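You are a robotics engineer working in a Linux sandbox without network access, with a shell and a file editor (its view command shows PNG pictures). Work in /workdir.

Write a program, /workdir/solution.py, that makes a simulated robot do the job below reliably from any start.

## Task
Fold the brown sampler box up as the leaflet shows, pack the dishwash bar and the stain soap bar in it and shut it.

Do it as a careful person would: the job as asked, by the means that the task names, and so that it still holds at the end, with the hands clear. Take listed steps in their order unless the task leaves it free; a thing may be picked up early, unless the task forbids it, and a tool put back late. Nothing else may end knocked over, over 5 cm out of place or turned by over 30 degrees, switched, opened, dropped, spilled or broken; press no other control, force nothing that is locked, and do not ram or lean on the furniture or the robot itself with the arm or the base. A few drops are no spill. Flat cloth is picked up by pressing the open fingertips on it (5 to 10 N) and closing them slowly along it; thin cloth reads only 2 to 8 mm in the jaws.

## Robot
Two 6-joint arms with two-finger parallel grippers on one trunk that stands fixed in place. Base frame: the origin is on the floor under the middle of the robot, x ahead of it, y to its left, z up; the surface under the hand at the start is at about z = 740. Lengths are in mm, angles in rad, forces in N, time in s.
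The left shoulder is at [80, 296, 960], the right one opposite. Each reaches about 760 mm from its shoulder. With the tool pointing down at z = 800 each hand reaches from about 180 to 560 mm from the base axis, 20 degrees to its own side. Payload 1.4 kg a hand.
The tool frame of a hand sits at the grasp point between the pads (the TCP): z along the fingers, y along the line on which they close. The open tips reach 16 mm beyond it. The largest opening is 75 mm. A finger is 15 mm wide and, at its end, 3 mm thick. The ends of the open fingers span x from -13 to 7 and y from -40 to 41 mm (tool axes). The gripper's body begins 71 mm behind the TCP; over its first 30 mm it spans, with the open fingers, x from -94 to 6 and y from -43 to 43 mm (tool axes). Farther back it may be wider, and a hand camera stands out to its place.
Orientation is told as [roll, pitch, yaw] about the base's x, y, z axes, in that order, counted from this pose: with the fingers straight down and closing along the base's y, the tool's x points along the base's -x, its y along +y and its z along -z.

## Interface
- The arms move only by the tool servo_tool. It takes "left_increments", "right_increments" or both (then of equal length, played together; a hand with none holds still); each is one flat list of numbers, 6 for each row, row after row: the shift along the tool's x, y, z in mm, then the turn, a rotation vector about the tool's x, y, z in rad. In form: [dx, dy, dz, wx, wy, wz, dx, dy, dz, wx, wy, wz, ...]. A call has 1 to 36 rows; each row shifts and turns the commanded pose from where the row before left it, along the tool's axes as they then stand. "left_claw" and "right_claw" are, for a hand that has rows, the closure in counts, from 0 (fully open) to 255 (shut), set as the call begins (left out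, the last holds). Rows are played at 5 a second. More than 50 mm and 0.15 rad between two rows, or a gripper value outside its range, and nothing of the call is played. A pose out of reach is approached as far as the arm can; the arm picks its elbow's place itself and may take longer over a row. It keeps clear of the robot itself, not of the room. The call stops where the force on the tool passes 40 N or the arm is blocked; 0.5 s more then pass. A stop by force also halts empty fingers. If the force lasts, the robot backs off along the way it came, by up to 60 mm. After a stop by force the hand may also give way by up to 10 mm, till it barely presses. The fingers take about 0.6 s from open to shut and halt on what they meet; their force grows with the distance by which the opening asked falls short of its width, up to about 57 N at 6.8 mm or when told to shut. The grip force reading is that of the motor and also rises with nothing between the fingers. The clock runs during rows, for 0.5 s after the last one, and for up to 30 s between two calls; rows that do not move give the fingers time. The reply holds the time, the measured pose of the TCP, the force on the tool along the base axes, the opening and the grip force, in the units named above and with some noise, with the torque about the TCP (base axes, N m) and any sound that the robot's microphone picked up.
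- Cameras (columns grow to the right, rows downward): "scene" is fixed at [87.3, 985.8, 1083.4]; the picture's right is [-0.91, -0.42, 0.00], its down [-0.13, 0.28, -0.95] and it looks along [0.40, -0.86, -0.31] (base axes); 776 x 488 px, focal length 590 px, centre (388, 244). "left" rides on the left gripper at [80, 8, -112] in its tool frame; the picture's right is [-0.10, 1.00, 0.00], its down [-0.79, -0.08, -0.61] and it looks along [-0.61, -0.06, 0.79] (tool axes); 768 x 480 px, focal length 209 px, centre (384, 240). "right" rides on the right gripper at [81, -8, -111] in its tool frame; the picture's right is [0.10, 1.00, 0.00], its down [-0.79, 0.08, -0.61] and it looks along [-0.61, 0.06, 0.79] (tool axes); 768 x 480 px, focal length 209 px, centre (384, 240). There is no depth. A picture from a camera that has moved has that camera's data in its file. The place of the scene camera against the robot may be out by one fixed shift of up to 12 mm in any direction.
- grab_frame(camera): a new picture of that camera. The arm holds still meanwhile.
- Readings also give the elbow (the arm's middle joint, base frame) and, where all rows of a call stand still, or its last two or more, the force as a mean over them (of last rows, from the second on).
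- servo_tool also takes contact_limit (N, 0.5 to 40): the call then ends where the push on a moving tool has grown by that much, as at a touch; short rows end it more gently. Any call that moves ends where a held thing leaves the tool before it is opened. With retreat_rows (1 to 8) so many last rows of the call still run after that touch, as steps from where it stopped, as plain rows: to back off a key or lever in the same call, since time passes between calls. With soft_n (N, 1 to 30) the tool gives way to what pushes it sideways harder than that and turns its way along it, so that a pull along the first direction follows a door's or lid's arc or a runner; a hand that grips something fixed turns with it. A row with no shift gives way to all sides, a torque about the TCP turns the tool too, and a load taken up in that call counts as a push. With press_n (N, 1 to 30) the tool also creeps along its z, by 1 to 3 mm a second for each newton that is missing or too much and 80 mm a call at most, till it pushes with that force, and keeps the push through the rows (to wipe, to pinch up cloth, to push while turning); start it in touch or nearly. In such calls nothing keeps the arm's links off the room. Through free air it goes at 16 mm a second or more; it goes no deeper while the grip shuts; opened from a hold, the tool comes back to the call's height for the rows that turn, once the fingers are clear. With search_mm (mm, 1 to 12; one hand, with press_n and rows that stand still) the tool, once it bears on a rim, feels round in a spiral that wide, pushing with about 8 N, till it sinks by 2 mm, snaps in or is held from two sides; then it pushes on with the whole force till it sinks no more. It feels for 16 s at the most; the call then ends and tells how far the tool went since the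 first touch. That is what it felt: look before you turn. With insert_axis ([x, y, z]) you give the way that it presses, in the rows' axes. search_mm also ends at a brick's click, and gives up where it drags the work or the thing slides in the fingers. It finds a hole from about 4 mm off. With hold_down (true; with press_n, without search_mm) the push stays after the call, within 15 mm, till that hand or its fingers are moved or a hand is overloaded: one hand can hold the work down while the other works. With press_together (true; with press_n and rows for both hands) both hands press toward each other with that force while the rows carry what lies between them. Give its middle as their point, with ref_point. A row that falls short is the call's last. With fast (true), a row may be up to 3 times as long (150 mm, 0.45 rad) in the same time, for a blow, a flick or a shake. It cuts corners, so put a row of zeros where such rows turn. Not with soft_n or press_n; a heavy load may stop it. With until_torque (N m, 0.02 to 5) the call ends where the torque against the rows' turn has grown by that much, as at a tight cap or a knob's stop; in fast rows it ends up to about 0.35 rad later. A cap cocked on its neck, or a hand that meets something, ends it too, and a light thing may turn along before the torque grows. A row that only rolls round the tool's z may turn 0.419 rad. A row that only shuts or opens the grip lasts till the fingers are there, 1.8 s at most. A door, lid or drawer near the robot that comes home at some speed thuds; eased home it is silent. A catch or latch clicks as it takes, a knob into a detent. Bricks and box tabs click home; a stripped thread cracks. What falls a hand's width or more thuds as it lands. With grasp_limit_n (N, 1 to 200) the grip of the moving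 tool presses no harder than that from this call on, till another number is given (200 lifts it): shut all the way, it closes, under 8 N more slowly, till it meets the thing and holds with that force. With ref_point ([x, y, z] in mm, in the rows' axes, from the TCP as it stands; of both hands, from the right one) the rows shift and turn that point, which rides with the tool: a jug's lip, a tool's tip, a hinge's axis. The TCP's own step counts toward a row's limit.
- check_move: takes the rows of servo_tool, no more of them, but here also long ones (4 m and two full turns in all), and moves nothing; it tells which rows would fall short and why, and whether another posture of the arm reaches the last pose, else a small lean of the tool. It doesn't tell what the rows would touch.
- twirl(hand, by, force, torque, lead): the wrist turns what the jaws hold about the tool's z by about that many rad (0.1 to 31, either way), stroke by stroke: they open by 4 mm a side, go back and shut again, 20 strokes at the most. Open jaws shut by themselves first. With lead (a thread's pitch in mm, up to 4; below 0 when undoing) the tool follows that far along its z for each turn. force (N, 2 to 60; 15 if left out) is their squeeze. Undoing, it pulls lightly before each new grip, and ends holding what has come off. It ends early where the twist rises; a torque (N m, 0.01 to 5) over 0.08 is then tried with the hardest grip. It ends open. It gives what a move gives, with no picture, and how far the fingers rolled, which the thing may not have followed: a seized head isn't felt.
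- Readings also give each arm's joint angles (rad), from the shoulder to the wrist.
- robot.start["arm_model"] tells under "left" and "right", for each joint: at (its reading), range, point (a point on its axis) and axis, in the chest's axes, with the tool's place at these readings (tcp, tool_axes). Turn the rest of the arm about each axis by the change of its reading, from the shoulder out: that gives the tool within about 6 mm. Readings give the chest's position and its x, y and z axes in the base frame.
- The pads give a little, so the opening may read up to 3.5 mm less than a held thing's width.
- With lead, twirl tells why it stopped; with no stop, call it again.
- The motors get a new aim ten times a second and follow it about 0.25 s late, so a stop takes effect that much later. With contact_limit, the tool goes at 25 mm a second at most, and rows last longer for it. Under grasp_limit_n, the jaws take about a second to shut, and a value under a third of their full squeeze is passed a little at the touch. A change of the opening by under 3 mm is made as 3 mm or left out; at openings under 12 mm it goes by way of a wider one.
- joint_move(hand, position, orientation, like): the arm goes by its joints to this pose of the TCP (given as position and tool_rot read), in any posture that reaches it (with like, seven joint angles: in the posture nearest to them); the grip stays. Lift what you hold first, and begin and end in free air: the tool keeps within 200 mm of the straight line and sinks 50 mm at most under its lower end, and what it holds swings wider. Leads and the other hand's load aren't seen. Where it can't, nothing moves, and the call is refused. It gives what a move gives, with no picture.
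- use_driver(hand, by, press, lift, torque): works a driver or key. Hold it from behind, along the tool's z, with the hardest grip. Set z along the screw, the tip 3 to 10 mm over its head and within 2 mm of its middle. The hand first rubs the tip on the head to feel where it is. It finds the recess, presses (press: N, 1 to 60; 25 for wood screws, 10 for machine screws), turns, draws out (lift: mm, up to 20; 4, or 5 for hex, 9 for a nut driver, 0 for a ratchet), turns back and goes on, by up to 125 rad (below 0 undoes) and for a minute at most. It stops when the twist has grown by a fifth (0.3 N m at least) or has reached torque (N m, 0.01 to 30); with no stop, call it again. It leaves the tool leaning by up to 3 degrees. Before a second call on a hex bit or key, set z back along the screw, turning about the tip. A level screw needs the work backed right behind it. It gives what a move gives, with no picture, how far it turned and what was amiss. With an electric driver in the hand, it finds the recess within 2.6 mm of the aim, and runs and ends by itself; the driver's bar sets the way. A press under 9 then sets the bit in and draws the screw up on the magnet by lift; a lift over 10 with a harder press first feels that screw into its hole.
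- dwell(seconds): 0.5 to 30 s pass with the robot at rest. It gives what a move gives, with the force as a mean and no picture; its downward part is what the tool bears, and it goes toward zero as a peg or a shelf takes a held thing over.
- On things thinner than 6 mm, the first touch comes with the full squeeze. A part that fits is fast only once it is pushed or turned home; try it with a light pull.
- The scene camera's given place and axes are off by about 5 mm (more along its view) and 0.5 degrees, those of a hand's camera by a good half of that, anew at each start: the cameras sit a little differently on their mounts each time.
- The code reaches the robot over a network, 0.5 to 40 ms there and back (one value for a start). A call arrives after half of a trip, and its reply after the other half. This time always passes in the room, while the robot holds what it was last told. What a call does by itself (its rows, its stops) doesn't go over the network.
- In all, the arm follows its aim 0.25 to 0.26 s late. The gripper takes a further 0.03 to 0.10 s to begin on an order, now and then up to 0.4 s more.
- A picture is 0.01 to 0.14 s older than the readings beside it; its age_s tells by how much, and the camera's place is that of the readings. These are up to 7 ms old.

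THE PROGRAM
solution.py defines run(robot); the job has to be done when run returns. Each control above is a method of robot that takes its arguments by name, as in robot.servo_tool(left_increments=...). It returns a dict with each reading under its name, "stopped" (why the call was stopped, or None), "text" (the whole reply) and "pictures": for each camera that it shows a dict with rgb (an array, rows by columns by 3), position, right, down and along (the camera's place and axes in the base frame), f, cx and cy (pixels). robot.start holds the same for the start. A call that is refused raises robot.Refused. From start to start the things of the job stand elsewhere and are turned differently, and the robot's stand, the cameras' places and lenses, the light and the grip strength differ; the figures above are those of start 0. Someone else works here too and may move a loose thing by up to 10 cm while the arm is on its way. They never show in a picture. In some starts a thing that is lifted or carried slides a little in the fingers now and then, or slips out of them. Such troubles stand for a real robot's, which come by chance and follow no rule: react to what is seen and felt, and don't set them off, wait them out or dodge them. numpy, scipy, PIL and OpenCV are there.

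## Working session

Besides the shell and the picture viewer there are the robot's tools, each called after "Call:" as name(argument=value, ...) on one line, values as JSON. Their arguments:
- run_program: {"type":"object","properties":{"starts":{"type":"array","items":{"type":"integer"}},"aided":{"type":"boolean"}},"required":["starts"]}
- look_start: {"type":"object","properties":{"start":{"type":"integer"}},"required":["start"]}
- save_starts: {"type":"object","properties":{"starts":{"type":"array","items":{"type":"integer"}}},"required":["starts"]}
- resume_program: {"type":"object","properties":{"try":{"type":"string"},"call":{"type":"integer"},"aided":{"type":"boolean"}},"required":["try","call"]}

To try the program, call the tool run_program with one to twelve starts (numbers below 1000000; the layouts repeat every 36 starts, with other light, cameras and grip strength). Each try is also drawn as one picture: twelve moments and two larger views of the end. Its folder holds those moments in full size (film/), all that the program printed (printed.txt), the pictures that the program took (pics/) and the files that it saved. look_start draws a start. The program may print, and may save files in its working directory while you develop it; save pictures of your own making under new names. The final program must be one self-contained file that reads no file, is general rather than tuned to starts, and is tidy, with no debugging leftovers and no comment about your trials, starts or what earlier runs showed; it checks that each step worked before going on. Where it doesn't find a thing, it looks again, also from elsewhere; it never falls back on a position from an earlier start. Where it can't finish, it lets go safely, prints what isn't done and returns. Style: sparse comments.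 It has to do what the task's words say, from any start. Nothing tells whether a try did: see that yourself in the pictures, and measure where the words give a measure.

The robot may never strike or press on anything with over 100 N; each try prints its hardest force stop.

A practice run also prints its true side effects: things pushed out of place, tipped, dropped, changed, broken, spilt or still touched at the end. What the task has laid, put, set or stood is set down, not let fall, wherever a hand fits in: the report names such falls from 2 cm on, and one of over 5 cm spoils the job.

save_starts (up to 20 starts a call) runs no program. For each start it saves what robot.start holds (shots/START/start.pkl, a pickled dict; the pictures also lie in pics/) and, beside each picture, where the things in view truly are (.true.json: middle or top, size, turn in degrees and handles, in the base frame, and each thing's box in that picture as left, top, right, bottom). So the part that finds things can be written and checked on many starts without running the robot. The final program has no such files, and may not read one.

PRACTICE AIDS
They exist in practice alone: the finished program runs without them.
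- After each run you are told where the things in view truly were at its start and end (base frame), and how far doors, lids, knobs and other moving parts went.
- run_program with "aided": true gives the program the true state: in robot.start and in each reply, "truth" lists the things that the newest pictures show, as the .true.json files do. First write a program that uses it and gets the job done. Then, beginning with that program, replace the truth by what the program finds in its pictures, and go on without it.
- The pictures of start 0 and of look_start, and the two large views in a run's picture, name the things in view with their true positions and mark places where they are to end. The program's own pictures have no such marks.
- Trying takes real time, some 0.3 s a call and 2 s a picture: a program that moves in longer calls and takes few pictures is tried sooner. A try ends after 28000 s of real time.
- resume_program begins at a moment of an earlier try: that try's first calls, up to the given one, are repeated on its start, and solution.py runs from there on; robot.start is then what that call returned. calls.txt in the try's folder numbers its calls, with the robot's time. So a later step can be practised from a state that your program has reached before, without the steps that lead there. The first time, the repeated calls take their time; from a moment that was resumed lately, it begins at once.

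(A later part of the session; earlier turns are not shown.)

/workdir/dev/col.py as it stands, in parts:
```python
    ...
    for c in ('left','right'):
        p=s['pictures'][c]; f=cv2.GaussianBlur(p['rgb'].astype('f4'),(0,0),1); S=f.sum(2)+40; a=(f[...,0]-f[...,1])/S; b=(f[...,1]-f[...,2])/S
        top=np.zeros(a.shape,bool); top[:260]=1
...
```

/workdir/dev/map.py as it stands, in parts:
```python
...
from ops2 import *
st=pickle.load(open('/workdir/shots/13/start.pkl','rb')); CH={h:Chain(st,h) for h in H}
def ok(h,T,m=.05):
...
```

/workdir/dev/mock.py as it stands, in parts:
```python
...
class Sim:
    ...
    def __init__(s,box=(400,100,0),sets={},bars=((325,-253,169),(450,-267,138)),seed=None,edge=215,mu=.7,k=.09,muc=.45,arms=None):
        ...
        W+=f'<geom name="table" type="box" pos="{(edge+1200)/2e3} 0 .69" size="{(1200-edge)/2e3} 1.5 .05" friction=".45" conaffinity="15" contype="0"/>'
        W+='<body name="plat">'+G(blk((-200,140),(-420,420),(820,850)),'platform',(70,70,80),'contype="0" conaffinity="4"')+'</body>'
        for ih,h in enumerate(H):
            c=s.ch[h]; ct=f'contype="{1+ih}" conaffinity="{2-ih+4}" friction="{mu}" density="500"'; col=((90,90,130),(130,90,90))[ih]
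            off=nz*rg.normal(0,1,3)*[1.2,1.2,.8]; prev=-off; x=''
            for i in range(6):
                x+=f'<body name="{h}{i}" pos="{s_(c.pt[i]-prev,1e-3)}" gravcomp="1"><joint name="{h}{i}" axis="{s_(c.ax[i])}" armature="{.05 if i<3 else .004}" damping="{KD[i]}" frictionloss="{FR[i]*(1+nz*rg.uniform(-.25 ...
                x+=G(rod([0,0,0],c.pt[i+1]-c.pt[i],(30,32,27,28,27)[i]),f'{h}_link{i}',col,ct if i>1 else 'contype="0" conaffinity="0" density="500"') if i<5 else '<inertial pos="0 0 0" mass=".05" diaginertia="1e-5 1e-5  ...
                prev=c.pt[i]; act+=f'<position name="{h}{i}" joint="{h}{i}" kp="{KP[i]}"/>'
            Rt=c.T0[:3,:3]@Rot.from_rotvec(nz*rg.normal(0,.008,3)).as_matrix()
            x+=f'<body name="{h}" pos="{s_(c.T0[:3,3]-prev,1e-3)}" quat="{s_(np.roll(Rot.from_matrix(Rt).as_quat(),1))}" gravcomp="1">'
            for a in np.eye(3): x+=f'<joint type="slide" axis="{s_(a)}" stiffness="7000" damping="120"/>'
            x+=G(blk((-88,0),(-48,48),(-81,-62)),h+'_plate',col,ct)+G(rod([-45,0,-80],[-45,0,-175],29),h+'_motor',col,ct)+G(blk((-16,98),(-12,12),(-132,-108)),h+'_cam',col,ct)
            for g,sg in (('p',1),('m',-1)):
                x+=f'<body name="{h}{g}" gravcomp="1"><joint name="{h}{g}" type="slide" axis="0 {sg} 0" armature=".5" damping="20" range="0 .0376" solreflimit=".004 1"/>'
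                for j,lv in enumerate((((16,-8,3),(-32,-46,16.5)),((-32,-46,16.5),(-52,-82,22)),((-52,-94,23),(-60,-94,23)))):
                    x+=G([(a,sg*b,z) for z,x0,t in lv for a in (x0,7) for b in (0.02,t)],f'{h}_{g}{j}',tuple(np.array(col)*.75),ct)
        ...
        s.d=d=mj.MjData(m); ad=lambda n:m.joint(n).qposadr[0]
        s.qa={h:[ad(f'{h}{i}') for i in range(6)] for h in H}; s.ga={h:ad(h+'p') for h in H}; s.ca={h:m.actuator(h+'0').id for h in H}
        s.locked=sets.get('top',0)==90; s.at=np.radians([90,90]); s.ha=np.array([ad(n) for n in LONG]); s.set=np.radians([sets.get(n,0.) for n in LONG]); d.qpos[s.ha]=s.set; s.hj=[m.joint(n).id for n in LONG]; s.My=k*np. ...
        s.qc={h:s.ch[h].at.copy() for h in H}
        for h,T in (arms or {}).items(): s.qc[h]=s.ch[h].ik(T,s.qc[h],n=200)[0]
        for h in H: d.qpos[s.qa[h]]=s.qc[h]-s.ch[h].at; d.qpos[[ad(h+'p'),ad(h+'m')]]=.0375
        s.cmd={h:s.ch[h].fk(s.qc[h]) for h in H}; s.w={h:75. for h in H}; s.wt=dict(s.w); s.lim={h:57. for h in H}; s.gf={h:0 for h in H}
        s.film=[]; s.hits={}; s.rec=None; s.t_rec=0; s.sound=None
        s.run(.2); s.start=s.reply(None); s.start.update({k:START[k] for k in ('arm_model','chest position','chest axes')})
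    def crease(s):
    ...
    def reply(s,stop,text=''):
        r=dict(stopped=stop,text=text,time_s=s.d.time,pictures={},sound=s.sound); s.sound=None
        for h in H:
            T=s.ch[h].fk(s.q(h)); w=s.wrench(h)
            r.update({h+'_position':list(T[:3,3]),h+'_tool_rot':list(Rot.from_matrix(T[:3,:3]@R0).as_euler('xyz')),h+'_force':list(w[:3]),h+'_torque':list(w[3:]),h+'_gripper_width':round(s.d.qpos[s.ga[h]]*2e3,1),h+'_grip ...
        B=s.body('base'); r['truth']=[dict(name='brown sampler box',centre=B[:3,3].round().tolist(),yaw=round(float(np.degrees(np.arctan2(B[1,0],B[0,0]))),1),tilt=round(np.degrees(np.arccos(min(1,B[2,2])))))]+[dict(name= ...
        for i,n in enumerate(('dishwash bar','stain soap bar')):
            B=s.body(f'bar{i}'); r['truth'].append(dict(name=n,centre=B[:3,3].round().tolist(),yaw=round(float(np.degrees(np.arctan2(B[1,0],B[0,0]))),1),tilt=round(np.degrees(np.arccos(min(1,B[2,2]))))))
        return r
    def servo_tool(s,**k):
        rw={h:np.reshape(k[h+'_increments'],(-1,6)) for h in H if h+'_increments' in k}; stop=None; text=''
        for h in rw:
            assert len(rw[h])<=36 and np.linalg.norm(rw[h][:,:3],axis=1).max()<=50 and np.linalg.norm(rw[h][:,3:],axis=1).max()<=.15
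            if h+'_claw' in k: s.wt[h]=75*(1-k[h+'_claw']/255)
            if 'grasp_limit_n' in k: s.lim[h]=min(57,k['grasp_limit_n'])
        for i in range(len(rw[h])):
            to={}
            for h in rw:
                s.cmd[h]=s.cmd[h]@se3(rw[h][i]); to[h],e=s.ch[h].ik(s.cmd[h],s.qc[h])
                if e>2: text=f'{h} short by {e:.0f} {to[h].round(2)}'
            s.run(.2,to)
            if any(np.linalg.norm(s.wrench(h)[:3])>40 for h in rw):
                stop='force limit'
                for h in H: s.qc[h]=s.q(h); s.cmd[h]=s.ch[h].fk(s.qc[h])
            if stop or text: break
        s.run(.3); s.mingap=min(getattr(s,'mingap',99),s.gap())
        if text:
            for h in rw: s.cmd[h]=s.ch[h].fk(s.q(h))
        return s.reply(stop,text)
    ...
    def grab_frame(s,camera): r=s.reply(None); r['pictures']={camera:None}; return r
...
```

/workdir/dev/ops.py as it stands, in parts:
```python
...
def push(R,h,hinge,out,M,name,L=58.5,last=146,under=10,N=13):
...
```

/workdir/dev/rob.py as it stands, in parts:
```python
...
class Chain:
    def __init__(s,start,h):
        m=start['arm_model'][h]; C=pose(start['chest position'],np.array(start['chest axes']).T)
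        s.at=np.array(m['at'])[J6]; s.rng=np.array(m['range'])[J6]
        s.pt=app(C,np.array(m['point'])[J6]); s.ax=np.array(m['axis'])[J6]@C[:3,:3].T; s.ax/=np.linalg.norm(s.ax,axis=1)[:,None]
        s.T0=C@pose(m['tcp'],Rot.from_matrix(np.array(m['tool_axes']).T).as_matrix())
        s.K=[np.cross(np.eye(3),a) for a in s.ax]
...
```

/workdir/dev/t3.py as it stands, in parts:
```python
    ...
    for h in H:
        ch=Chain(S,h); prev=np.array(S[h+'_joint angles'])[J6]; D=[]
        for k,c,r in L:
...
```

```bash
mkdir -p /workdir/src; cd /workdir/src; cat > 1_geom.py <<'E'
"""Fold the sampler box as the leaflet shows, pack the two bars in it and shut it.

Lengths are in mm and hinge angles in degrees. The box frame lies on the table under the
middle of the floor panel: u runs to the box's right side, v towards the lid.
"""
import cv2
import numpy as np
from scipy.spatial.transform import Rotation

U, V, Z = np.eye(3)
TABLE = 740.0
HALF = 1.5


class Failed(Exception):
    pass


# ---------------------------------------------------------------- geometry

def sin(deg):
    return np.sin(np.radians(deg))


def cos(deg):
    return np.cos(np.radians(deg))


def wrap(deg):
    return (deg + 180) % 360 - 180


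def unit(v):
    return v / (np.linalg.norm(v, axis=-1, keepdims=True) + 1e-12)


def spin(w):
    x, y, z = w
    K = np.array([[0, -z, y], [z, 0, -x], [-y, x, 0]], float)
    t = np.sqrt(x * x + y * y + z * z) + 1e-9
    return np.eye(3) + np.sin(t) / t * K + 2 * (np.sin(t / 2) / t) ** 2 * K @ K


def rot(axis, deg):
    return spin(np.radians(deg) * np.asarray(axis, float))


def rotvec(R):
    return Rotation.from_matrix(R).as_rotvec()


def pose(p, R=np.eye(3)):
    T = np.eye(4)
    T[:3, :3], T[:3, 3] = R, p
    return T


def inv(T):
    return pose(-T[:3, :3].T @ T[:3, 3], T[:3, :3].T)


def apply(T, points):
    return np.asarray(points) @ T[:3, :3].T + T[:3, 3]


def shift(T, d):
    return pose(T[:3, 3] + d, T[:3, :3])


def up(T, d):
    return shift(T, Z * d)


def about(point, R):
    return pose(point - R @ point, R)


def nudge(T, twist):
    return pose(T[:3, 3] + twist[:3], spin(twist[3:]) @ T[:3, :3])


def gap(A, B):
    return np.r_[A[:3, 3] - B[:3, 3], rotvec(A[:3, :3] @ B[:3, :3].T)]


def between(A, B, step, turn=.12, n=0):
    w, d = rotvec(A[:3, :3].T @ B[:3, :3]), B[:3, 3] - A[:3, 3]
    n = n or int(np.ceil(max(1, np.linalg.norm(d) / step, np.linalg.norm(w) / turn)))
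    return [pose(A[:3, 3] + d * k / n, A[:3, :3] @ spin(w * k / n)) for k in range(1, n + 1)]


def frame(x, y, yaw):
    return pose([x, y, TABLE], rot(Z, yaw))


def down(x=-U):
    """Fingers straight down, with the camera on the side x."""
    return np.c_[x, np.cross(-Z, x), -Z]


def tip(side=0, width=0):
    return np.array([0, side * width / 2, 16.0])


def at(p, R, point=tip()):
    return pose(np.asarray(p, float) - R @ point, R)


# ---------------------------------------------------------------- the blank

def mirrored(poly):
    return [(-u, v) for u, v in poly][::-1]


def flipped(poly):
    return [(u, -v) for u, v in poly][::-1]


def symmetric(poly):
    return poly + mirrored(poly)


SIDE = [(86.5, -78.2), (145, -78.2), (145, 78.2), (86.5, 78.2)]
EAR = [(90, 78.2), (143.7, 78.2), (143.7, 118), (134.5, 138.5), (90, 138.5)]
WING = [(82, 143.5), (92, 146.2), (103, 152.3), (115.5, 165.3), (124.5, 180), (133.3, 202),
        (133.3, 268.5), (82, 288)]
# name: parent, point on the hinge, way out from the hinge, outline
PANELS = {
    'floor': (None, (0, 0), V, symmetric([(86.5, -81.5), (86.5, 81.5)])),
    'right side': ('floor', (86.5, 0), U, SIDE),
    'left side': ('floor', (-86.5, 0), -U, mirrored(SIDE)),
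    'right back ear': ('right side', (0, 78.2), V, EAR),
    'left back ear': ('left side', (0, 78.2), V, mirrored(EAR)),
    'right front ear': ('right side', (0, -78.2), -V, flipped(EAR)),
    'left front ear': ('left side', (0, -78.2), -V, flipped(mirrored(EAR))),
    'front wall': ('floor', (0, -81.5), -V, symmetric([(88, -139.7), (88, -81.5)])),
    'wall top': ('front wall', (0, -139.7), -V, symmetric([(85, -146.4), (85, -139.7)])),
    'inner wall': ('wall top', (0, -146.4), -V, symmetric([(82, -203.5), (85, -146.4)])),
    'back wall': ('floor', (0, 81.5), V, symmetric([(88, 81.5), (88, 139.5)])),
    'lid': ('back wall', (0, 139.5), V, symmetric([(82, 139.5), (82, 292.6)])),
    'right wing': ('lid', (82, 0), U, WING),
    'left wing': ('lid', (-82, 0), -U, mirrored(WING)),
    'lid flap': ('lid', (0, 292.6), V, symmetric([(79.5, 292.6), (66.7, 342.8)])),
}
NAMES = list(PANELS)
PARENT = [NAMES.index(p[0] or 'floor') for p in PANELS.values()]
PIVOT = np.array([(*p[1], 0) for p in PANELS.values()], float)
AXIS = np.array([np.cross(p[2], Z) for p in PANELS.values()])
OUTLINE = [np.array([(u, v, 0) for u, v in p[3]], float) for p in PANELS.values()]


def describe_panels():
    """Half-planes that bound each panel, points along its edges, and which hinges carry it."""
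    bounds = np.zeros((len(NAMES), 8, 3))
    carries = np.eye(len(NAMES))
    edges = []
    for k, poly in enumerate(OUTLINE):
        carries[k] = np.maximum(carries[k], carries[PARENT[k]])
        for i, (a, b) in enumerate(zip(poly, np.roll(poly, -1, 0))):
            normal = np.cross(unit(b - a), Z)
            bounds[k, i] = normal[0], normal[1], normal @ a
            n = int(np.linalg.norm(b - a) / 7)
            edges += [np.r_[k, a + (b - a) * (j + .5) / n, normal] for j in range(n)]
    edges = np.array(edges)
    panel, point, normal = edges[:, 0].astype(int), edges[:, 1:4], edges[:, 4:]
    cut = np.ones(len(edges), bool)
    for k in range(1, len(NAMES)):
        on_hinge = np.linalg.norm(np.cross(point - PIVOT[k], AXIS[k]), axis=1) < .1
        cut &= ~(on_hinge & ((panel == k) | (panel == PARENT[k])))
    return bounds, carries, panel, point, normal, cut


BOUNDS, CARRIES, EDGE_PANEL, EDGE_POINT, EDGE_NORMAL, EDGE_CUT = describe_panels()


def panels(state):
    """Poses of the panels for a state of x, y, yaw and the hinge angles."""
    F = [up(frame(*state[:3]), HALF)]
    for k in range(1, len(NAMES)):
        F.append(F[PARENT[k]] @ about(PIVOT[k], rot(AXIS[k], state[2 + k])))
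    return np.array(F)


def first_hit(F, eye, points):
    """Share of the way from the eye to each point at which a panel is met."""
    R = F[:, :3, :3]
    e = ((eye - F[:, :3, 3])[:, None] @ R)
    d = (points - eye) @ R
    s = -e[..., 2] / (d[..., 2] + 1e-9)
    q = e + s[..., None] * d
    q[..., 2] = -1
    inside = (q @ BOUNDS.transpose(0, 2, 1) <= 0).all(2) & (s > 0)
    return np.where(inside, s, np.inf).min(0)
E
cat > 2_robot.py <<'E'


# ---------------------------------------------------------------- the arms

JOINTS = [0, 1, 3, 4, 5, 6]
STIFFNESS = np.array([280, 280, 280, 17, 15, 15.0])
# joint zeros, camera mount, shoulder mount
ERROR_SPREAD = np.repeat([.04, 3, .006, 4, .01], [6, 3, 3, 3, 3])


class Arm:
    """One arm. Goals are true poses; the command leads them by a joint offset, which makes up
    for friction or sets a push."""

    def __init__(self, rig, name):
        self.rig, self.name = rig, name
        model = rig.reply['arm_model'][name]
        chest = pose(rig.reply['chest position'], np.array(rig.reply['chest axes']).T)
        self.home = np.array(model['at'])[JOINTS]
        self.limits = np.array(model['range'])[JOINTS].T
        self.points = apply(chest, np.array(model['point'])[JOINTS])
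        self.axes = unit(np.array(model['axis'])[JOINTS] @ chest[:3, :3].T)
        self.tool = chest @ pose(model['tcp'], spin(rotvec(np.array(model['tool_axes']).T)))
        self.errors = np.zeros(18)
        self.sag = 0.0
        self.off = np.zeros(6)
        self.command = self.reading()
        self.here()

    @property
    def q(self):
        return np.array(self.rig.reply[self.name + '_joint angles'])[JOINTS]

    @property
    def width(self):
        return self.rig.reply[self.name + '_gripper_width']

    def reading(self):
        reply = self.rig.reply
        R = Rotation.from_euler('xyz', reply[self.name + '_tool_rot']).as_matrix()
        return pose(reply[self.name + '_position'], R @ down())

    def chain(self, q):
        R, t, points, axes = np.eye(3), np.zeros(3), [], []
        for p, a, turn in zip(self.points, self.axes, q - self.home):
            points.append(R @ p + t)
            axes.append(R @ a)
            R = R @ spin(a * turn)
            t = points[-1] - R @ p
        T, axes = pose(t, R) @ self.tool, np.array(axes)
        return T, np.r_[np.cross(axes, T[:3, 3] - points).T, axes.T]

    def solve(self, T, q):
        weight = np.repeat([1, 200.0], 3)
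        for _ in range(60):
            F, J = self.chain(q)
            e, J = gap(T, F) * weight, J * weight[:, None]
            if np.linalg.norm(e) < .02:
                break
            dq = np.linalg.solve(J.T @ J + 25 * np.eye(6), J.T @ e)
            q = np.clip(q + dq / max(1, abs(dq).max() / .4), *self.limits)
        return q

    def shoulder(self):
        return nudge(pose(self.points[0]), self.errors[12:]) @ pose(-self.points[0])

    def place(self, q):
        return self.shoulder() @ self.chain(q + self.errors[:6])[0]

    def true(self, q=None):
        return up(self.place(self.q if q is None else q), self.sag)

    def joints(self, T, q):
        zeros = self.errors[:6]
        return self.solve(inv(self.shoulder()) @ up(T, -self.sag), q + zeros) - zeros

    def posture(self, T):
        d = T[:3, 3] - self.points[0]
        return self.joints(T, np.array([-np.arctan2(d[1], d[0]), .3, 1.7, 1.2, 1.57, 0]))

    def reaches(self, T):
        return np.linalg.norm(gap(self.true(self.posture(T)), T) * np.repeat([1, 200], 3)) < 1.5

    def lag(self):
        return self.solve(self.command, self.q) - self.q

    def here(self):
        self.goal = self.true()

    def plan(self, goals, push=None, point=tip(), off=0, step=30, turn=.12, n=0, hold=0):
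        poses, last = [], self.goal
        for T in goals if isinstance(goals, list) else [goals]:
            poses += between(last, T, step, turn, n)
            last = T
        qs = [self.joints(self.goal, self.q)]
        for T in poses:
            qs.append(self.joints(T, qs[-1]))
        before, self.off = self.solve(self.command, self.q) - qs[0], np.zeros(6) + off
        if push is not None:
            T, J = self.chain(qs[-1])
            self.off += J.T @ np.r_[push, np.cross(T[:3, :3] @ point, push)] / 1000 / STIFFNESS
        path = [self.command]
        for k in range(1, len(qs)):
            q = qs[k] + before + (self.off - before) * k / len(poses)
            q = np.clip(q, self.limits[0] + .004, self.limits[1] - .004)
            path += between(path[-1], self.chain(q)[0], 45, .14)
        self.goal = last
        return path[1:] + path[-1:] * hold

    def move(self, goals, width=None, grip=200, **how):
        """Follow the goals; width sets the opening and grip limits the squeeze."""
        extra = {}
        if width is not None:
            extra = {self.name + '_claw': int(round(255 * (1 - np.clip(width, 0, 75) / 75))),
                     'grasp_limit_n': grip}
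        return self.rig.play({self: self.plan(goals, **how)}, **extra)

    def stay(self, **how):
        return self.move(self.goal, off=self.off, **how)

    def settle(self, times=1):
        for _ in range(times):
            e = gap(self.goal, self.true())
            if np.linalg.norm(e[:3]) > .8 or np.linalg.norm(e[3:]) > .008:
                self.move(self.goal, off=self.lag())

    def travel(self, T, width=None, clear=110):
        """Rise, cross over by the joints with the fingertips clear above the table, and sink."""
        ends = [up(P, max(0, TABLE + clear - apply(P, tip())[2])) for P in (self.goal, T)]
        qa, qb = self.joints(ends[0], self.q), self.posture(ends[1])
        n = int(np.ceil(max(1, *abs(qb - qa) / .3)))
        way = [self.true(qa + (qb - qa) * k / n) for k in range(n + 1)]
        self.move(way[:1] * (ends[0][2, 3] > self.goal[2, 3]) + way[1:] + [T], width, step=42)
        self.settle()


class Rig:
    def __init__(self, robot):
        self.robot, self.reply = robot, robot.start
        self.left, self.right = Arm(self, 'left'), Arm(self, 'right')
        self.clicks = 0

    def play(self, paths, **extra):
        """Play the paths together; False if the arm met something."""
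        arms = (self.left, self.right)
        n = max(map(len, paths.values()))
        paths = {arm: path + path[-1:] * (n - len(path)) for arm, path in paths.items()}
        for k in range(0, n, 36):
            rows = {}
            for arm, path in paths.items():
                rows[arm.name + '_increments'] = flat = []
                for T in path[k:k + 36]:
                    step = inv(arm.command) @ T
                    flat += [float(x) for x in (*step[:3, 3], *rotvec(step[:3, :3]))]
                    arm.command = T
            self.reply = self.robot.servo_tool(**rows, **extra)
            self.clicks += self.reply['text'].count('click')
            stopped = self.reply['stopped']
            if stopped or 'short by' in self.reply['text']:
                for arm in arms if stopped else paths:
                    arm.command, arm.off = arm.reading(), np.zeros(6)
                    arm.here()
                return False
        return True

    def dwell(self, seconds):
        self.reply = self.robot.dwell(seconds=seconds)

    def picture(self, arm):
        self.reply = self.robot.grab_frame(camera=arm.name)
        return self.reply['pictures'][arm.name]
E
cat > 3_vision.py <<'E'


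# ---------------------------------------------------------------- seeing

CELL = 4.0
GRID = np.stack(np.meshgrid(np.arange(0, 900, CELL), np.arange(-600, 860, CELL), [TABLE],
                            indexing='ij'), -1)[:, :, 0]
CAMERA_SPREAD = np.repeat([1.0, .004], 3)


def sample(image, xy):
    xy = xy.astype('f4')
    return cv2.remap(image, xy[..., 0], xy[..., 1], cv2.INTER_LINEAR)


class View:
    """A hand camera's picture, sorted by colour into card, table and the rest."""

    def __init__(self, arm, picture):
        self.arm, self.q = arm, arm.q
        self.f, self.centre = picture['f'], np.array([picture['cx'], picture['cy']]) - .5
        axes = np.array([picture[k] for k in ('right', 'down', 'along')]).T
        self.mount = inv(arm.chain(self.q)[0]) @ pose(picture['position'], spin(rotvec(axes)))
        self.camera = self.expected()
        raw = picture['rgb'].astype('f4')
        self.rgb = rgb = cv2.GaussianBlur(raw, (0, 0), 1)
        self.light = rgb.sum(2) + 40
        self.redness = cv2.GaussianBlur(raw[..., 0] - raw[..., 1], (0, 0), .6)
        hue = (rgb[..., 0] - rgb[..., 1]) / self.light
        near = GRID[80:140, 50:310]
        hues, lights = self.lookup(hue, near), self.lookup(self.light, near)
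        bright = lights > .6 * np.percentile(lights, 80)
        self.table_light = np.median(lights[bright])
        self.hue = (hue - np.percentile(hues[bright], 20)) / .09
        self.card = np.clip((self.hue - .55) / .2, 0, 1) * (self.light > .25 * self.table_light)
        self.table = np.clip((.35 - self.hue) / .15, 0, 1) * (self.light > .45 * self.table_light)
        other = (1 - self.card - self.table) * (self.light > .6 * self.table_light)
        self.vote = (self.card - self.table - .3 * other).astype('f4')
        grey = raw.sum(2) + 40
        closed = cv2.morphologyEx(grey, cv2.MORPH_CLOSE, np.ones((5, 5)))
        dark = (1 - grey / closed) * cv2.dilate(self.card.astype('f4'), np.ones((5, 5)))
        self.cuts = cv2.GaussianBlur(dark, (0, 0), .9)

    def expected(self):
        return self.arm.place(self.q) @ self.mount @ nudge(np.eye(4), self.arm.errors[6:12])

    def pixels(self, points):
        P = apply(inv(self.camera), points)
        xy = P[..., :2] / np.maximum(P[..., 2:], 1e-3) * self.f + self.centre
        return np.clip(xy, -9999, 9999)

    def lookup(self, image, points):
        return sample(image, self.pixels(points))

    def cover(self, polygons):
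        """Mask of the pixels that the convex polygons cover."""
        mask, to_camera = np.zeros(self.vote.shape, 'u1'), inv(self.camera)
        for poly in polygons:
            P = apply(to_camera, poly)
            if P[:, 2].min() < 20:
                kept = []
                for a, b in zip(P, np.roll(P, -1, 0)):
                    kept += [a] * int(a[2] >= 20)
                    if (a[2] < 20) != (b[2] < 20):
                        kept.append(a + (b - a) * (20 - a[2]) / (b[2] - a[2]))
                P = np.array(kept)
            if len(P):
                xy = P[:, :2] / P[:, 2:] * self.f + self.centre
                cv2.fillConvexPoly(mask, np.round(xy * 8).astype('i4'), 1, shift=3)
        return mask

    def silhouette(self, F):
        return self.cover([apply(T, poly) for T, poly in zip(F, OUTLINE)])

    def edges(self, F):
        """The edge points in sight: index, place, direction, and how squarely the cut is seen."""
        R, eye = F[EDGE_PANEL, :3, :3], self.camera[:3, 3]
        P = (R @ EDGE_POINT[..., None])[..., 0] + F[EDGE_PANEL, :3, 3]
        normal = (R @ EDGE_NORMAL[..., None])[..., 0]
        xy, reach = self.pixels(P), np.linalg.norm(P - eye, axis=1)
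        k = np.flatnonzero((abs(xy - self.centre) < self.centre - 3).all(1))
        k = k[first_hit(F, eye, P[k]) > 1 - 3 / reach[k]]
        along = np.cross(R[k, :, 2], normal[k])
        across = unit(np.cross(along, P[k] - eye))
        facing = abs((across * R[k, :, 2]).sum(1)) * (((eye - P[k]) * normal[k]).sum(1) > 0)
        return k, P[k], along, across, facing * EDGE_CUT[k]

    def score(self, F):
        _, P, along, _, facing = self.edges(F)
        total = cv2.sumElems(self.vote * self.silhouette(F))[0]
        P, along = P[facing > .35], along[facing > .35]
        if len(P):
            xy = self.pixels(P[:, None] + along[:, None] * np.linspace(-3, 3, 5)[:, None])
            length = np.linalg.norm(xy[:, -1] - xy[:, 0], axis=1)
            total += 40 * length @ (np.minimum(sample(self.cuts, xy).mean(1), .2) - .04)
        return total

    def match(self, F, radius):
        """Pair outline and cut edges with the picture: index, place, pixel normal, miss, weight."""
        k, P, along, across, facing = self.edges(F)
        eye = self.camera[:3, 3]
        free = [np.isinf(first_hit(F, eye, P + across * d)) for d in (3.5, -3.5)]
        is_cut, is_rim = facing > .5, free[0] != free[1]
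        across = across * np.where(free[1], -1, 1)[:, None]
        normal = F[EDGE_PANEL[k], :3, 2]
        P = P + normal * (HALF * np.sign((normal * across).sum(1)) * ~is_cut)[:, None]
        keep = is_cut | is_rim
        k, P, along, across, is_cut = k[keep], P[keep], along[keep], across[keep], is_cut[keep]
        if not len(k):
            return k, P, np.zeros((0, 2)), np.zeros(0), np.zeros(0)
        xy = self.pixels(P)
        t = self.pixels(P + along) - xy
        n = unit(t[:, ::-1] * [1, -1])
        n *= np.sign(((self.pixels(P + across) - xy) * n).sum(1))[:, None]
        steps = np.arange(-radius - 3, radius + 3.1, .5)
        line = xy[:, None] + steps[:, None] * n[:, None]

        def profile(image):
            return sum(sample(image, line + d * t[:, None]) for d in (-3, -1.5, 0, 1.5, 3)) / 5

        red, cuts = profile(self.redness), profile(self.cuts)[:, 6:-6]
        both = profile(self.card.astype('f4'))[:, :-12] * profile(self.table.astype('f4'))[:, 12:]
        rim = (red[:, 4:-8] - red[:, 8:-4]) / (.09 * self.table_light) * (both > .3)
        strength, steps = np.where(is_cut[:, None], cuts * 4, rim), steps[6:-6]
        best = np.argmax(strength * np.exp(-.5 * (steps / radius) ** 2), 1).clip(1, len(steps) - 2)
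        a, b, c = (strength[np.arange(len(k)), best + d] for d in (-1, 0, 1))
        miss = steps[best] + .25 * np.clip((a - c) / np.minimum(a - 2 * b + c, -1e-6), -2, 2)
        return k, P, n, miss, (b > .22) * np.minimum(1, np.linalg.norm(t, axis=1) * 2)

    def slopes(self, P, n):
        """Change of the pixel along n for each mm that the point moves."""
        Q = apply(inv(self.camera), P)
        g = np.c_[n, -(n * Q[:, :2]).sum(1) / Q[:, 2]] * self.f / Q[:, 2:]
        return g @ self.camera[:3, :3].T


def refine(views, state, prior, spread, radii, slack=CAMERA_SPREAD):
    """Fit the state and the cameras to the edges. Gives the state and the fit's information."""
    m = len(state)
    weights = np.r_[spread, np.tile(slack, len(views))] ** -2.0
    for radius in radii:
        F, rows, misses, trust = panels(state), [], [], []
        axes = (F[:, :3, :3] @ AXIS[..., None])[..., 0]
        pivots = (F[:, :3, :3] @ PIVOT[..., None])[..., 0] + F[:, :3, 3]
        axes[0] = Z
        for i, view in enumerate(views):
            k, P, n, miss, weight = view.match(F, radius)
            g, J = view.slopes(P, n), np.zeros((len(k), len(weights)))
            turning = np.cross(P, g) @ axes.T + g @ np.cross(pivots, axes).T
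            J[:, :m] = np.c_[g[:, :2], np.radians(turning * CARRIES[EDGE_PANEL[k]])]
            J[:, m + 6 * i:m + 6 * i + 6] = -np.c_[g, np.cross(P - view.camera[:3, 3], g)]
            rows.append(J)
            misses.append(miss)
            trust.append(weight)
            view.inliers = weight @ (abs(miss) < 1)
        J, miss, trust = np.vstack(rows), np.concatenate(misses), np.concatenate(trust)
        drift = np.concatenate([state - prior] + [gap(v.camera, v.expected()) for v in views])
        step, scale = np.zeros(len(weights)), radius / 3
        for _ in range(4):
            w = trust / (1 + ((miss - J @ step) / scale) ** 2) / scale ** 2
            information = J.T @ (J * w[:, None]) + np.diag(weights)
            step = np.linalg.solve(information, J.T @ (w * miss) - weights * drift)
        state = state + step[:m]
        for view, twist in zip(views, step[m:].reshape(-1, 6)):
            view.camera = nudge(view.camera, twist)
    return state, information


def locate(views, state, turns, reach):
    """Slide and turn the box's silhouette over the table as the views show it."""
    flat = [view.lookup(view.vote, GRID) for view in views]
    half, best = 105, (-np.inf, state)
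    far = np.linalg.norm(GRID[..., :2] - state[:2], axis=2) > reach
    for turn in turns:
        trial = state.copy()
        trial[2] = wrap(trial[2] + turn)
        F, total = panels(trial), 0
        for view, seen in zip(views, flat):
            eye, stamp = view.camera[:3, 3], np.zeros((2 * half + 1,) * 2, 'u1')
            for T, poly in zip(F, OUTLINE):
                P = apply(T, poly) - eye
                P = eye + P * (TABLE - eye[2]) / np.minimum(P[:, 2:], -10)
                cells = (P[:, 1::-1] - state[1::-1]) / CELL + half
                cv2.fillConvexPoly(stamp, np.round(cells * 8).astype('i4'), 1, shift=3)
            total = total + cv2.filter2D(seen, -1, stamp.astype('f4'), borderType=cv2.BORDER_CONSTANT)
        total[far] = -np.inf
        cell = np.unravel_index(np.argmax(total), total.shape)
        if total[cell] > best[0]:
            trial[:2] = GRID[cell][:2]
            best = total[cell], trial
    return best[1]


def scan(views, state, prior, spread):
    """Try each doubtful hinge through its range."""
    state = state.copy()
    for k in 3 + np.flatnonzero(spread[3:] > 4):
        angles = np.arange(max(-25, prior[k] - 2.5 * spread[k]), min(150, prior[k] + 2.5 * spread[k]), 3)
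        scores = []
        for state[k] in angles:
            F = panels(state)
            scores.append(sum(view.score(F) for view in views))
        state[k] = angles[np.argmax(scores - 30 * ((angles - prior[k]) / spread[k]) ** 2)]
    return state


def agreement(view, state):
    """Overlap between the card that is seen near the box and the card that should be seen."""
    mask = view.silhouette(panels(state))
    around = cv2.dilate(mask, np.ones((31, 31)))
    hit = (view.card * mask).sum()
    return hit / ((view.card * around).sum() + (view.table * mask).sum() + 500)


def calibrate(arms, sightings, places):
    """Fit the arms' errors to where their cameras were found to be against the flat blank."""
    weights = np.r_[ERROR_SPREAD, ERROR_SPREAD, np.tile([99, 99, 99], len(places))] ** -2.0
    for _ in range(6):
        H = np.diag(weights)
        b = -weights * np.concatenate([arm.errors for arm in arms] + [np.zeros(3)] * len(places))
        for view, epoch, local, information in sightings:
            arm, C = view.arm, view.expected()
            T, joints = arm.chain(view.q + arm.errors[:6])
            joints[:3] += np.cross(joints[3:].T, (inv(arm.shoulder()) @ C - T)[:3, 3]).T
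            shoulder = np.eye(6)
            shoulder[:3, 3:] = np.cross(np.eye(3), C[:3, 3] - arm.points[0]).T
            J, i, j = np.zeros((6, len(weights))), 18 * arms.index(arm), 36 + 3 * epoch
            J[:, i:i + 18] = np.c_[joints, np.kron(np.eye(2), C[:3, :3]), shoulder]
            B = frame(*places[epoch])
            J[:2, j:j + 2] = -np.eye(2)
            J[:, j + 2] = -np.radians(np.r_[np.cross(Z, (C - B)[:3, 3]), Z])
            miss = gap(B @ local, C)
            W = information / np.sqrt(1 + miss @ information @ miss / 12)
            H += J.T @ W @ J
            b += J.T @ W @ miss
        step = np.linalg.solve(H, b)
        for i, arm in enumerate(arms):
            arm.errors = arm.errors + step[18 * i:18 * i + 18]
        places += step[36:].reshape(-1, 3)
    for arm in arms:
        arm.here()


def sight_flat(view, state):
    """Where the camera stands against the flat blank, and how well that is known."""
    fixed, loose = np.full(len(state), 1e-3), np.repeat([25, .1], 3)
    _, information = refine([view], state, state, fixed, (20, 14, 10, 7, 5, 3, 2.5, 2.5), loose)
    doubt = np.linalg.inv(information[-6:, -6:]) + np.diag(np.repeat([.6, .003], 3) ** 2)
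    return inv(frame(*state[:3])) @ view.camera, np.linalg.inv(doubt)
E
cat > /workdir/dev/make.sh <<'E'
cd /workdir; cat src/[0-9]_*.py > dev/prog.py
E
sh /workdir/dev/make.sh; cd /workdir; cat > dev/vis.py <<'E'
import sys,json,pickle,time; sys.path.insert(0,'/workdir/dev')
from prog import *
np.set_printoptions(precision=1,suppress=True,linewidth=200)
def overlay(v,state,rad=3,sc=1):
    im=np.clip(v.rgb*1.1,0,255).astype('u1'); im=cv2.resize(im,None,fx=sc,fy=sc,interpolation=cv2.INTER_CUBIC)
    k,P,n,miss,w=v.match(panels(state),rad)
    for xy,m,ww in zip(v.pixels(P),miss,w):
        cv2.circle(im,tuple(np.round((xy+.5)*sc-.5).astype(int)),1,(0,0,255) if ww==0 else (0,255,0) if abs(m)<1 else (255,0,0),-1)
    return im
def sheet(ims,cols,path='/workdir/dev/v.png'):
    ims=ims+[ims[0]*0]*(-len(ims)%cols); cv2.imwrite(path,np.vstack([np.hstack(ims[i:i+cols]) for i in range(0,len(ims),cols)])[...,::-1])
class Fake:
    def __init__(s,st): s.start=st
E
cat > dev/t1.py <<'E'
from vis import *
ims=[]
for n in range(0,36,1):
    st=pickle.load(open(f'/workdir/shots/{n}/start.pkl','rb')); rig=Rig(Fake(st)); t0=time.time()
    th={t['name']:t for c in ('scene','left') for t in json.load(open(f'/workdir/shots/{n}/pics/000_{c}.true.json'))['things']}['brown sampler box']
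    v=View(rig.left,st['pictures']['left']); s=np.r_[430,150,np.zeros(15)]
    s=locate([v],s,np.arange(0,360,6),500); t1=time.time()
    loc,inf=sight_flat(v,s)
    C=frame(*th['centre'][:2],th['yaw'])@loc; g=gap(C,v.expected())
    print(n,s[:3],th['centre'][:2],th['yaw'],'inl',int(v.inliers),'agr %.2f'%agreement(v,s),g[:3],np.degrees(g[3:]),np.sqrt(np.diag(np.linalg.inv(inf)))[:3],'%.1f %.1f'%(t1-t0,time.time()-t1))
    if n%6==0: ims.append(overlay(v,s)[:320])
sheet(ims,2)
E
cd dev; python3 t1.py
```

```text
0 [476. 224.  18.] [488.0, 236.0] 18.0 inl 182 agr 0.99 [-13.   -6.9  -2.3] [ 1.4 -4.3  2. ] [0.9 1.  0.9] 0.4 0.1
1 [372. 348.   0.] [378.0, 344.0] 0.0 inl 197 agr 0.98 [-4.   4.7  0.3] [-0.2 -0.4 -2.1] [1.1 1.  0.9] 0.4 0.0
2 [484. 192. -24.] [500.0, 200.0] -23.0 inl 178 agr 0.97 [-10.3  -7.3  -2.9] [ 0.2 -1.5  3. ] [1.3 1.3 1.2] 0.3 0.1
3 [396. 172.  24.] [387.0, 181.0] 22.0 inl 129 agr 0.98 [-6.1 -3.2  4.5] [ 1.7 -0.1 -0.3] [1.5 1.1 1. ] 0.3 0.0
4 [496. 224. 138.] [494.0, 226.0] 140.0 inl 160 agr 0.98 [-3.8  6.5  1.2] [-1.3 -0.3  0.6] [1.2 1.2 1. ] 0.3 0.1
5 [ 320.  236. -138.] [489.0, 118.0] 41.0 inl 44 agr 0.92 [ 481.5 -518.3   27.7] [  -6.    -4.7 -176.3] [4.1 4.6 2.1] 0.3 0.0
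6 [492. 192.  -6.] [468.0, 211.0] -5.0 inl 167 agr 0.98 [ 3.4 -3.5  4.5] [1.9 3.  2.5] [1.  1.1 0.9] 0.3 0.0
7 [452. 164. 150.] [450.0, 190.0] 152.0 inl 180 agr 0.97 [ 0.4  4.6 -0.8] [ 2.   0.1 -0.2] [1.3 1.3 1. ] 0.3 0.0
8 [472. 188.  12.] [465.0, 196.0] 10.0 inl 176 agr 0.97 [ 6.5  7.1 -0.6] [ 1.5  1.7 -3.2] [1.2 1.4 1.2] 0.4 0.1
9 [396.  52.  12.] [438.0, 55.0] 17.0 inl 173 agr 0.99 [-3.7  0.3 -2.5] [-0.9 -2.4  3.3] [1.  0.7 0.9] 0.3 0.0
10 [496. 268. 156.] [476.0, 279.0] 160.0 inl 147 agr 0.98 [2.3 1.1 8.4] [0.2 2.5 2.6] [1.2 1.3 0.9] 0.3 0.0
11 [ 392.  224. -174.] [380.0, 252.0] -178.0 inl 181 agr 0.98 [5.  4.5 4. ] [ 2.6  2.6 -0.1] [1.3 1.3 0.9] 0.4 0.1
12 [472. 392.  -6.] [475.0, 403.0] -12.0 inl 176 agr 0.96 [-1.9  7.2  6. ] [ 1.6  0.7 -3.9] [1.  1.1 1.1] 0.3 0.0
13 [420.  76.   0.] [452.0, 91.0] 4.0 inl 182 agr 0.98 [-8.3 -3.2  0.5] [ 1.1 -2.9  2.5] [1.2 1.1 1.5] 0.3 0.0
14 [508. -32. -18.] [479.0, -24.0] -20.0 inl 179 agr 0.97 [2.2 7.3 1. ] [ 0.8  0.9 -2.5] [1.4 1.2 1.4] 0.3 0.1
15 [332. 264. -24.] [358.0, 248.0] -20.0 inl 160 agr 0.98 [ -2.2  -9.1 -10.5] [-0.9 -4.4  1.1] [1.  0.8 0.8] 0.3 0.0
16 [464.  64.  36.] [466.0, 60.0] 34.0 inl 91 agr 0.97 [-3.1  1.1  2.9] [-0.1  0.   0.6] [1.7 1.4 1.7] 0.3 0.0
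17 [412. -92.   6.] [405.0, -54.0] 7.0 inl 162 agr 0.98 [8.6 4.1 1. ] [4.3 2.1 0.2] [1.  1.2 0.9] 0.3 0.0
18 [488. 136.   0.] [456.0, 145.0] -9.0 inl 188 agr 0.97 [-7.1  3.2 -4.4] [ 2.2 -1.1 -4.4] [1.1 1.4 1.4] 0.3 0.1
19 [ 528.  224. -168.] [527.0, 232.0] -170.0 inl 143 agr 0.96 [-6.1  4.4 -0.4] [ 0.4 -0.7  0. ] [1.3 1.4 2.1] 0.3 0.1
20 [444. 168.  42.] [457.0, 128.0] 41.0 inl 106 agr 0.97 [ 3.8 -1.7  1.5] [-3.5  0.4  1.3] [2.  1.7 1.5] 0.3 0.1
21 [416. 132.  12.] [416.0, 132.0] 6.0 inl 163 agr 0.98 [-9.2  4.4  0.5] [ 0.9 -1.1 -4.1] [1.1 1.2 0.9] 0.3 0.1
22 [ 456.  284. -162.] [478.0, 284.0] -171.0 inl 160 agr 0.98 [-0.3  7.2 -3.4] [ 1.9 -0.5 -6. ] [1.  1.2 1.1] 0.3 0.1
23 [384. 116. -36.] [390.0, 134.0] -35.0 inl 152 agr 0.96 [-8.7 -3.9  0.6] [ 1.9 -1.7  1.4] [1.7 1.3 1.5] 0.4 0.1
24 [ 464.  208. -174.] [461.0, 190.0] -173.0 inl 165 agr 0.98 [-8.9 -6.3 -0.8] [-2.6 -1.3  2.3] [1.1 1.5 1. ] 0.4 0.1
25 [ 400.  348. -168.] [410.0, 338.0] -168.0 inl 185 agr 0.99 [-7.   0.8 -2.4] [-1.2 -2.1  1.6] [1.1 0.9 0.8] 0.4 0.1
26 [480. 296. -24.] [472.0, 278.0] -28.0 inl 186 agr 0.96 [-2.1  4.7 -7.2] [-1.8 -1.1 -1.8] [1.1 1.3 1. ] 0.3 0.1
27 [408. 180. -18.] [398.0, 155.0] -14.0 inl 179 agr 0.97 [-3.8 -4.4  2.1] [-2.   1.8  1.1] [1.  1.1 1.1] 0.4 0.1
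28 [400. 152. -30.] [392.0, 160.0] -26.0 inl 166 agr 0.96 [-4.2 -4.7 -2.6] [-0.5 -0.3  4.3] [1.6 1.2 1.4] 0.4 0.1
29 [392. 192.   6.] [403.0, 181.0] 10.0 inl 192 agr 0.98 [-12.4  -5.8  -7.5] [-1.3 -3.4  2.7] [1.1 1.2 0.9] 0.4 0.1
30 [452.  96.   6.] [446.0, 84.0] 7.0 inl 158 agr 0.98 [-2.3  1.1  0.5] [-1.2  0.  -1.3] [1.1 0.9 1.3] 0.4 0.1
31 [ 452.  212. -156.] [473.0, 203.0] -162.0 inl 164 agr 0.98 [-4.5 -0.3 -7.1] [ 0.3 -3.  -3.6] [1.1 1.1 0.9] 0.4 0.1
32 [476. 240.  24.] [496.0, 232.0] 24.0 inl 169 agr 0.98 [-19.2  -8.2  -6.6] [-0.2 -5.1  0.3] [0.9 1.1 1. ] 0.4 0.1
33 [ 324.  172. -174.] [332.0, 156.0] 180.0 inl 197 agr 0.98 [-6.8  2.4 -0.5] [-0.8 -0.9 -4. ] [1.2 1.2 0.8] 0.4 0.1
34 [348. 280. -12.] [373.0, 263.0] -13.0 inl 196 agr 0.99 [-9.5 -3.1 -8.3] [-1.1 -4.7 -1.5] [0.9 0.8 0.8] 0.4 0.1
35 [ 492.  284. -150.] [483.0, 277.0] -151.0 inl 160 agr 0.98 [1.7 4.6 4.1] [-0.1  1.4 -3.2] [1.1 1.2 1. ] 0.4 0.1
```

View /workdir/dev/v.png

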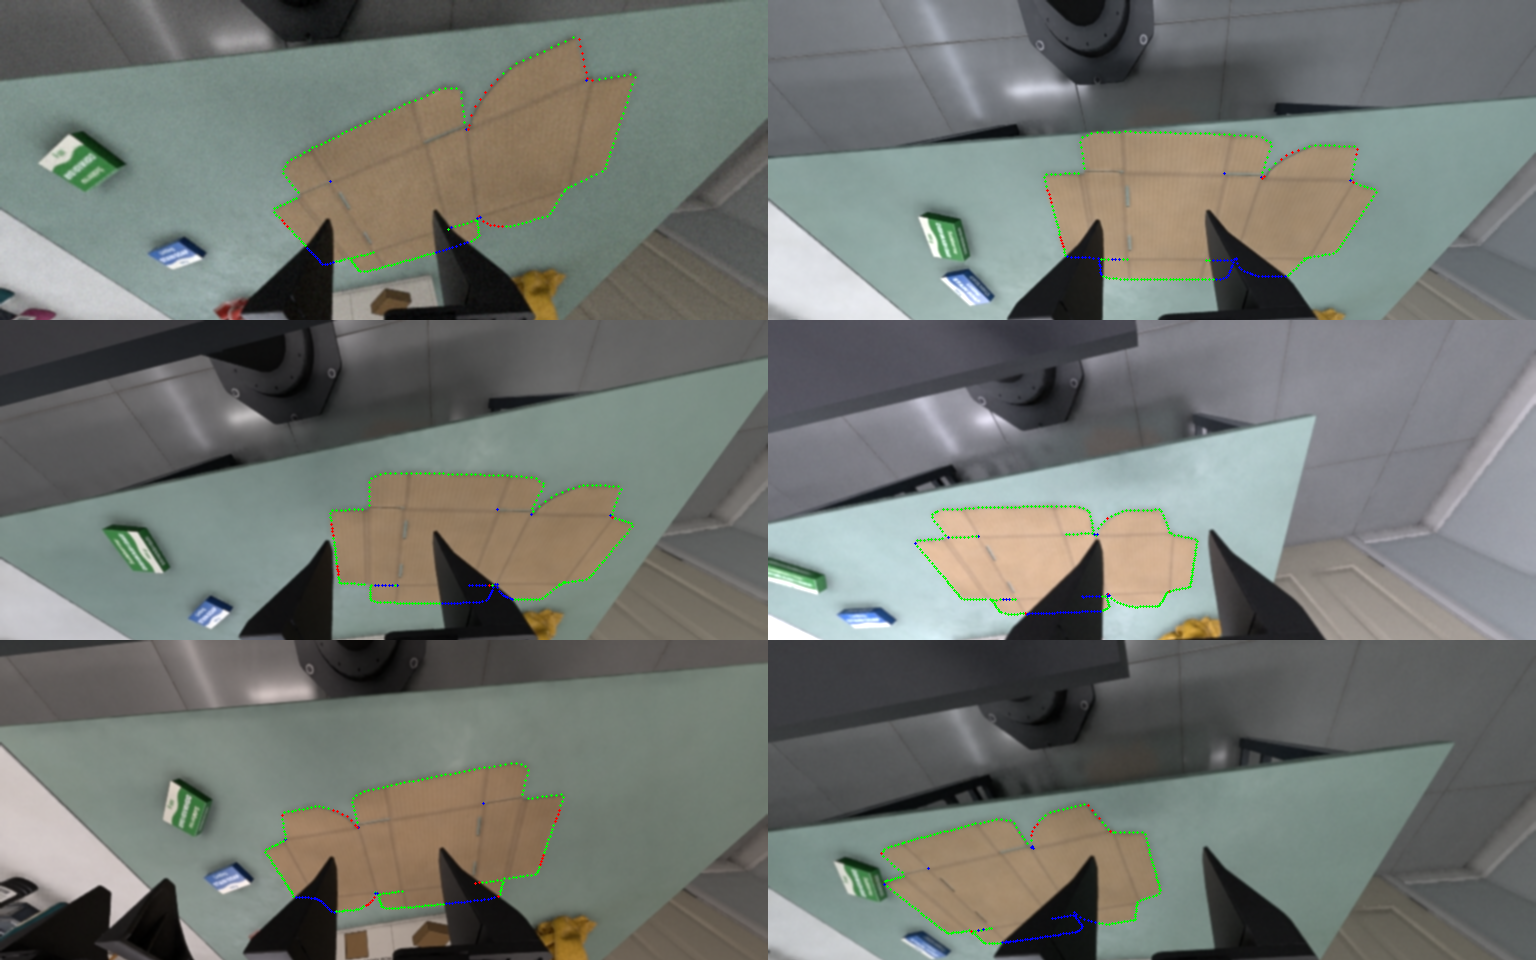

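```bash
cd /workdir/dev; cat > t2.py <<'E'
from vis import *
st=pickle.load(open('/workdir/shots/13/start.pkl','rb')); rig=Rig(Fake(st))
L=pickle.load(open('/workdir/runs/004_start13/log.pkl','rb'))
pics=[(e[1],e[-1]) for e in L if e[0]=='pic' and e[1]!='scene']; print(len(pics))
s=np.r_[452,91,4.2,np.zeros(14)]; S=[]; acc={}
for h,r in pics:
    rig.reply=r; arm=getattr(rig,h); v=View(arm,r['pictures'][h])
    s1=locate([v],s,np.arange(-12,13,3),130); loc,inf=sight_flat(v,s1)
    S.append((v,0,loc,inf))
    k,P,n,miss,w=v.match(panels(s1),3); g=v.slopes(P,n); nn=EDGE_NORMAL[k]@rot(Z,s1[2]).T
    kk,_,_,_,fac=v.edges(panels(s1)); fac=dict(zip(kk,fac))
    for a,b,c,d in zip(k,miss,(g*nn).sum(1),w):
        if d>0 and abs(c)>.4: acc.setdefault((a,fac[a]>.5),[]).append(b/c)
    for a in ('rgb','light','redness','hue','card','table','vote','cuts'): delattr(v,a)
for k in (1,3,5,7,9,10,12,13,14):
    print(NAMES[k],' '.join(f"({EDGE_POINT[i,0]:.0f},{EDGE_POINT[i,1]:.0f}){np.median(acc.get((i,False),[np.nan])):.1f}/{np.median(acc.get((i,True),[np.nan])):.1f}" for i in np.flatnonzero(EDGE_PANEL==k)[::1 if k in(12,9) else 3] if len(acc.get((i,False),[])+acc.get((i,True),[]))>5).replace('nan',''))
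pl=np.array([[452,91,4.2]]); calibrate([rig.left,rig.right],S,pl); print(pl)
np.set_printoptions(precision=2)
for arm in (rig.left,rig.right):
    m=np.array([gap(frame(*pl[0])@loc,v.expected()) for v,_,loc,_ in S if v.arm is arm]); print(np.sqrt((m**2).mean(0))*np.repeat([1,57],3),arm.errors/ERROR_SPREAD)
pickle.dump((S,pl),open('S.pkl','wb'))
E
python3 t2.py
```

```text
52Traceback (most recent call last):
  File "/workdir/dev/t2.py", line 7, in <module>
    rig.reply=r; arm=getattr(rig,h); v=View(arm,r['pictures'][h])
                                       ~~~~^^^^^^^^^^^^^^^^^^^^^^
  File "/workdir/dev/prog.py", line 384, in __init__
    self.arm, self.q = arm, arm.q
                            ^^^^^
  File "/workdir/dev/prog.py", line 225, in q
    return np.array(self.rig.reply[self.name + '_joint angles'])[JOINTS]
                    ~~~~~~~~~~~~~~^^^^^^^^^^^^^^^^^^^^^^^^^^^^^
KeyError: 'left_joint angles'
```

```bash
cd /workdir/dev; cat cal2.py | head -14; python3 - <<'E'
import pickle
L=pickle.load(open('/workdir/runs/004_start13/log.pkl','rb'))
for e in L[:6]: print([ (list(x.keys())[:6] if isinstance(x,dict) else x) for x in e])
E
```

```text
import sys; sys.path.insert(0,'dev')
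from rob import *
from scipy.optimize import least_squares
_,st,data=pickle.load(open('dev/cal.pkl','rb'))
np.set_printoptions(precision=2)
def grav(ch,q):
    T,J,P=ch.fk(q,True); A=J[3:].T
    pts=[(P[1]+P[2])/2,(P[2]+P[3])/2,P[4],(P[5]+T[:3,3])/2*0+P[5]*.6+T[:3,3]*.4]; ms=[1.4,1.0,.8,.8]; first=[1,2,3,5]
    return np.array([sum(np.cross(p-P[i],[0,0,-9.81e-3*m])@A[i] for p,m,f in zip(pts,ms,first) if f>=i) for i in range(6)])
for h in H:
    ch=Chain(st,h); D=data[h]; G=[grav(ch,d[0]) for d in D]
    for use in ('o','om','omb','ombg','ombgl','ombgs','ombgls'):
        def res(x,raw=False):
            out=[]
['start', None, ['stopped', 'text', 'time_s', 'left_position', 'left_tool_rot', 'left_force']]
['move', ['left', 'right'], ['stopped', 'text', 'time_s', 'left_position', 'left_tool_rot', 'left_force']]
['move', ['left', 'right'], ['stopped', 'text', 'time_s', 'left_position', 'left_tool_rot', 'left_force']]
['pic', 'left', ['stopped', 'text', 'taken', 'truth', 'pictures']]
['move', ['left', 'right'], ['stopped', 'text', 'time_s', 'left_position', 'left_tool_rot', 'left_force']]
['pic', 'left', ['stopped', 'text', 'taken', 'truth', 'pictures']]
```

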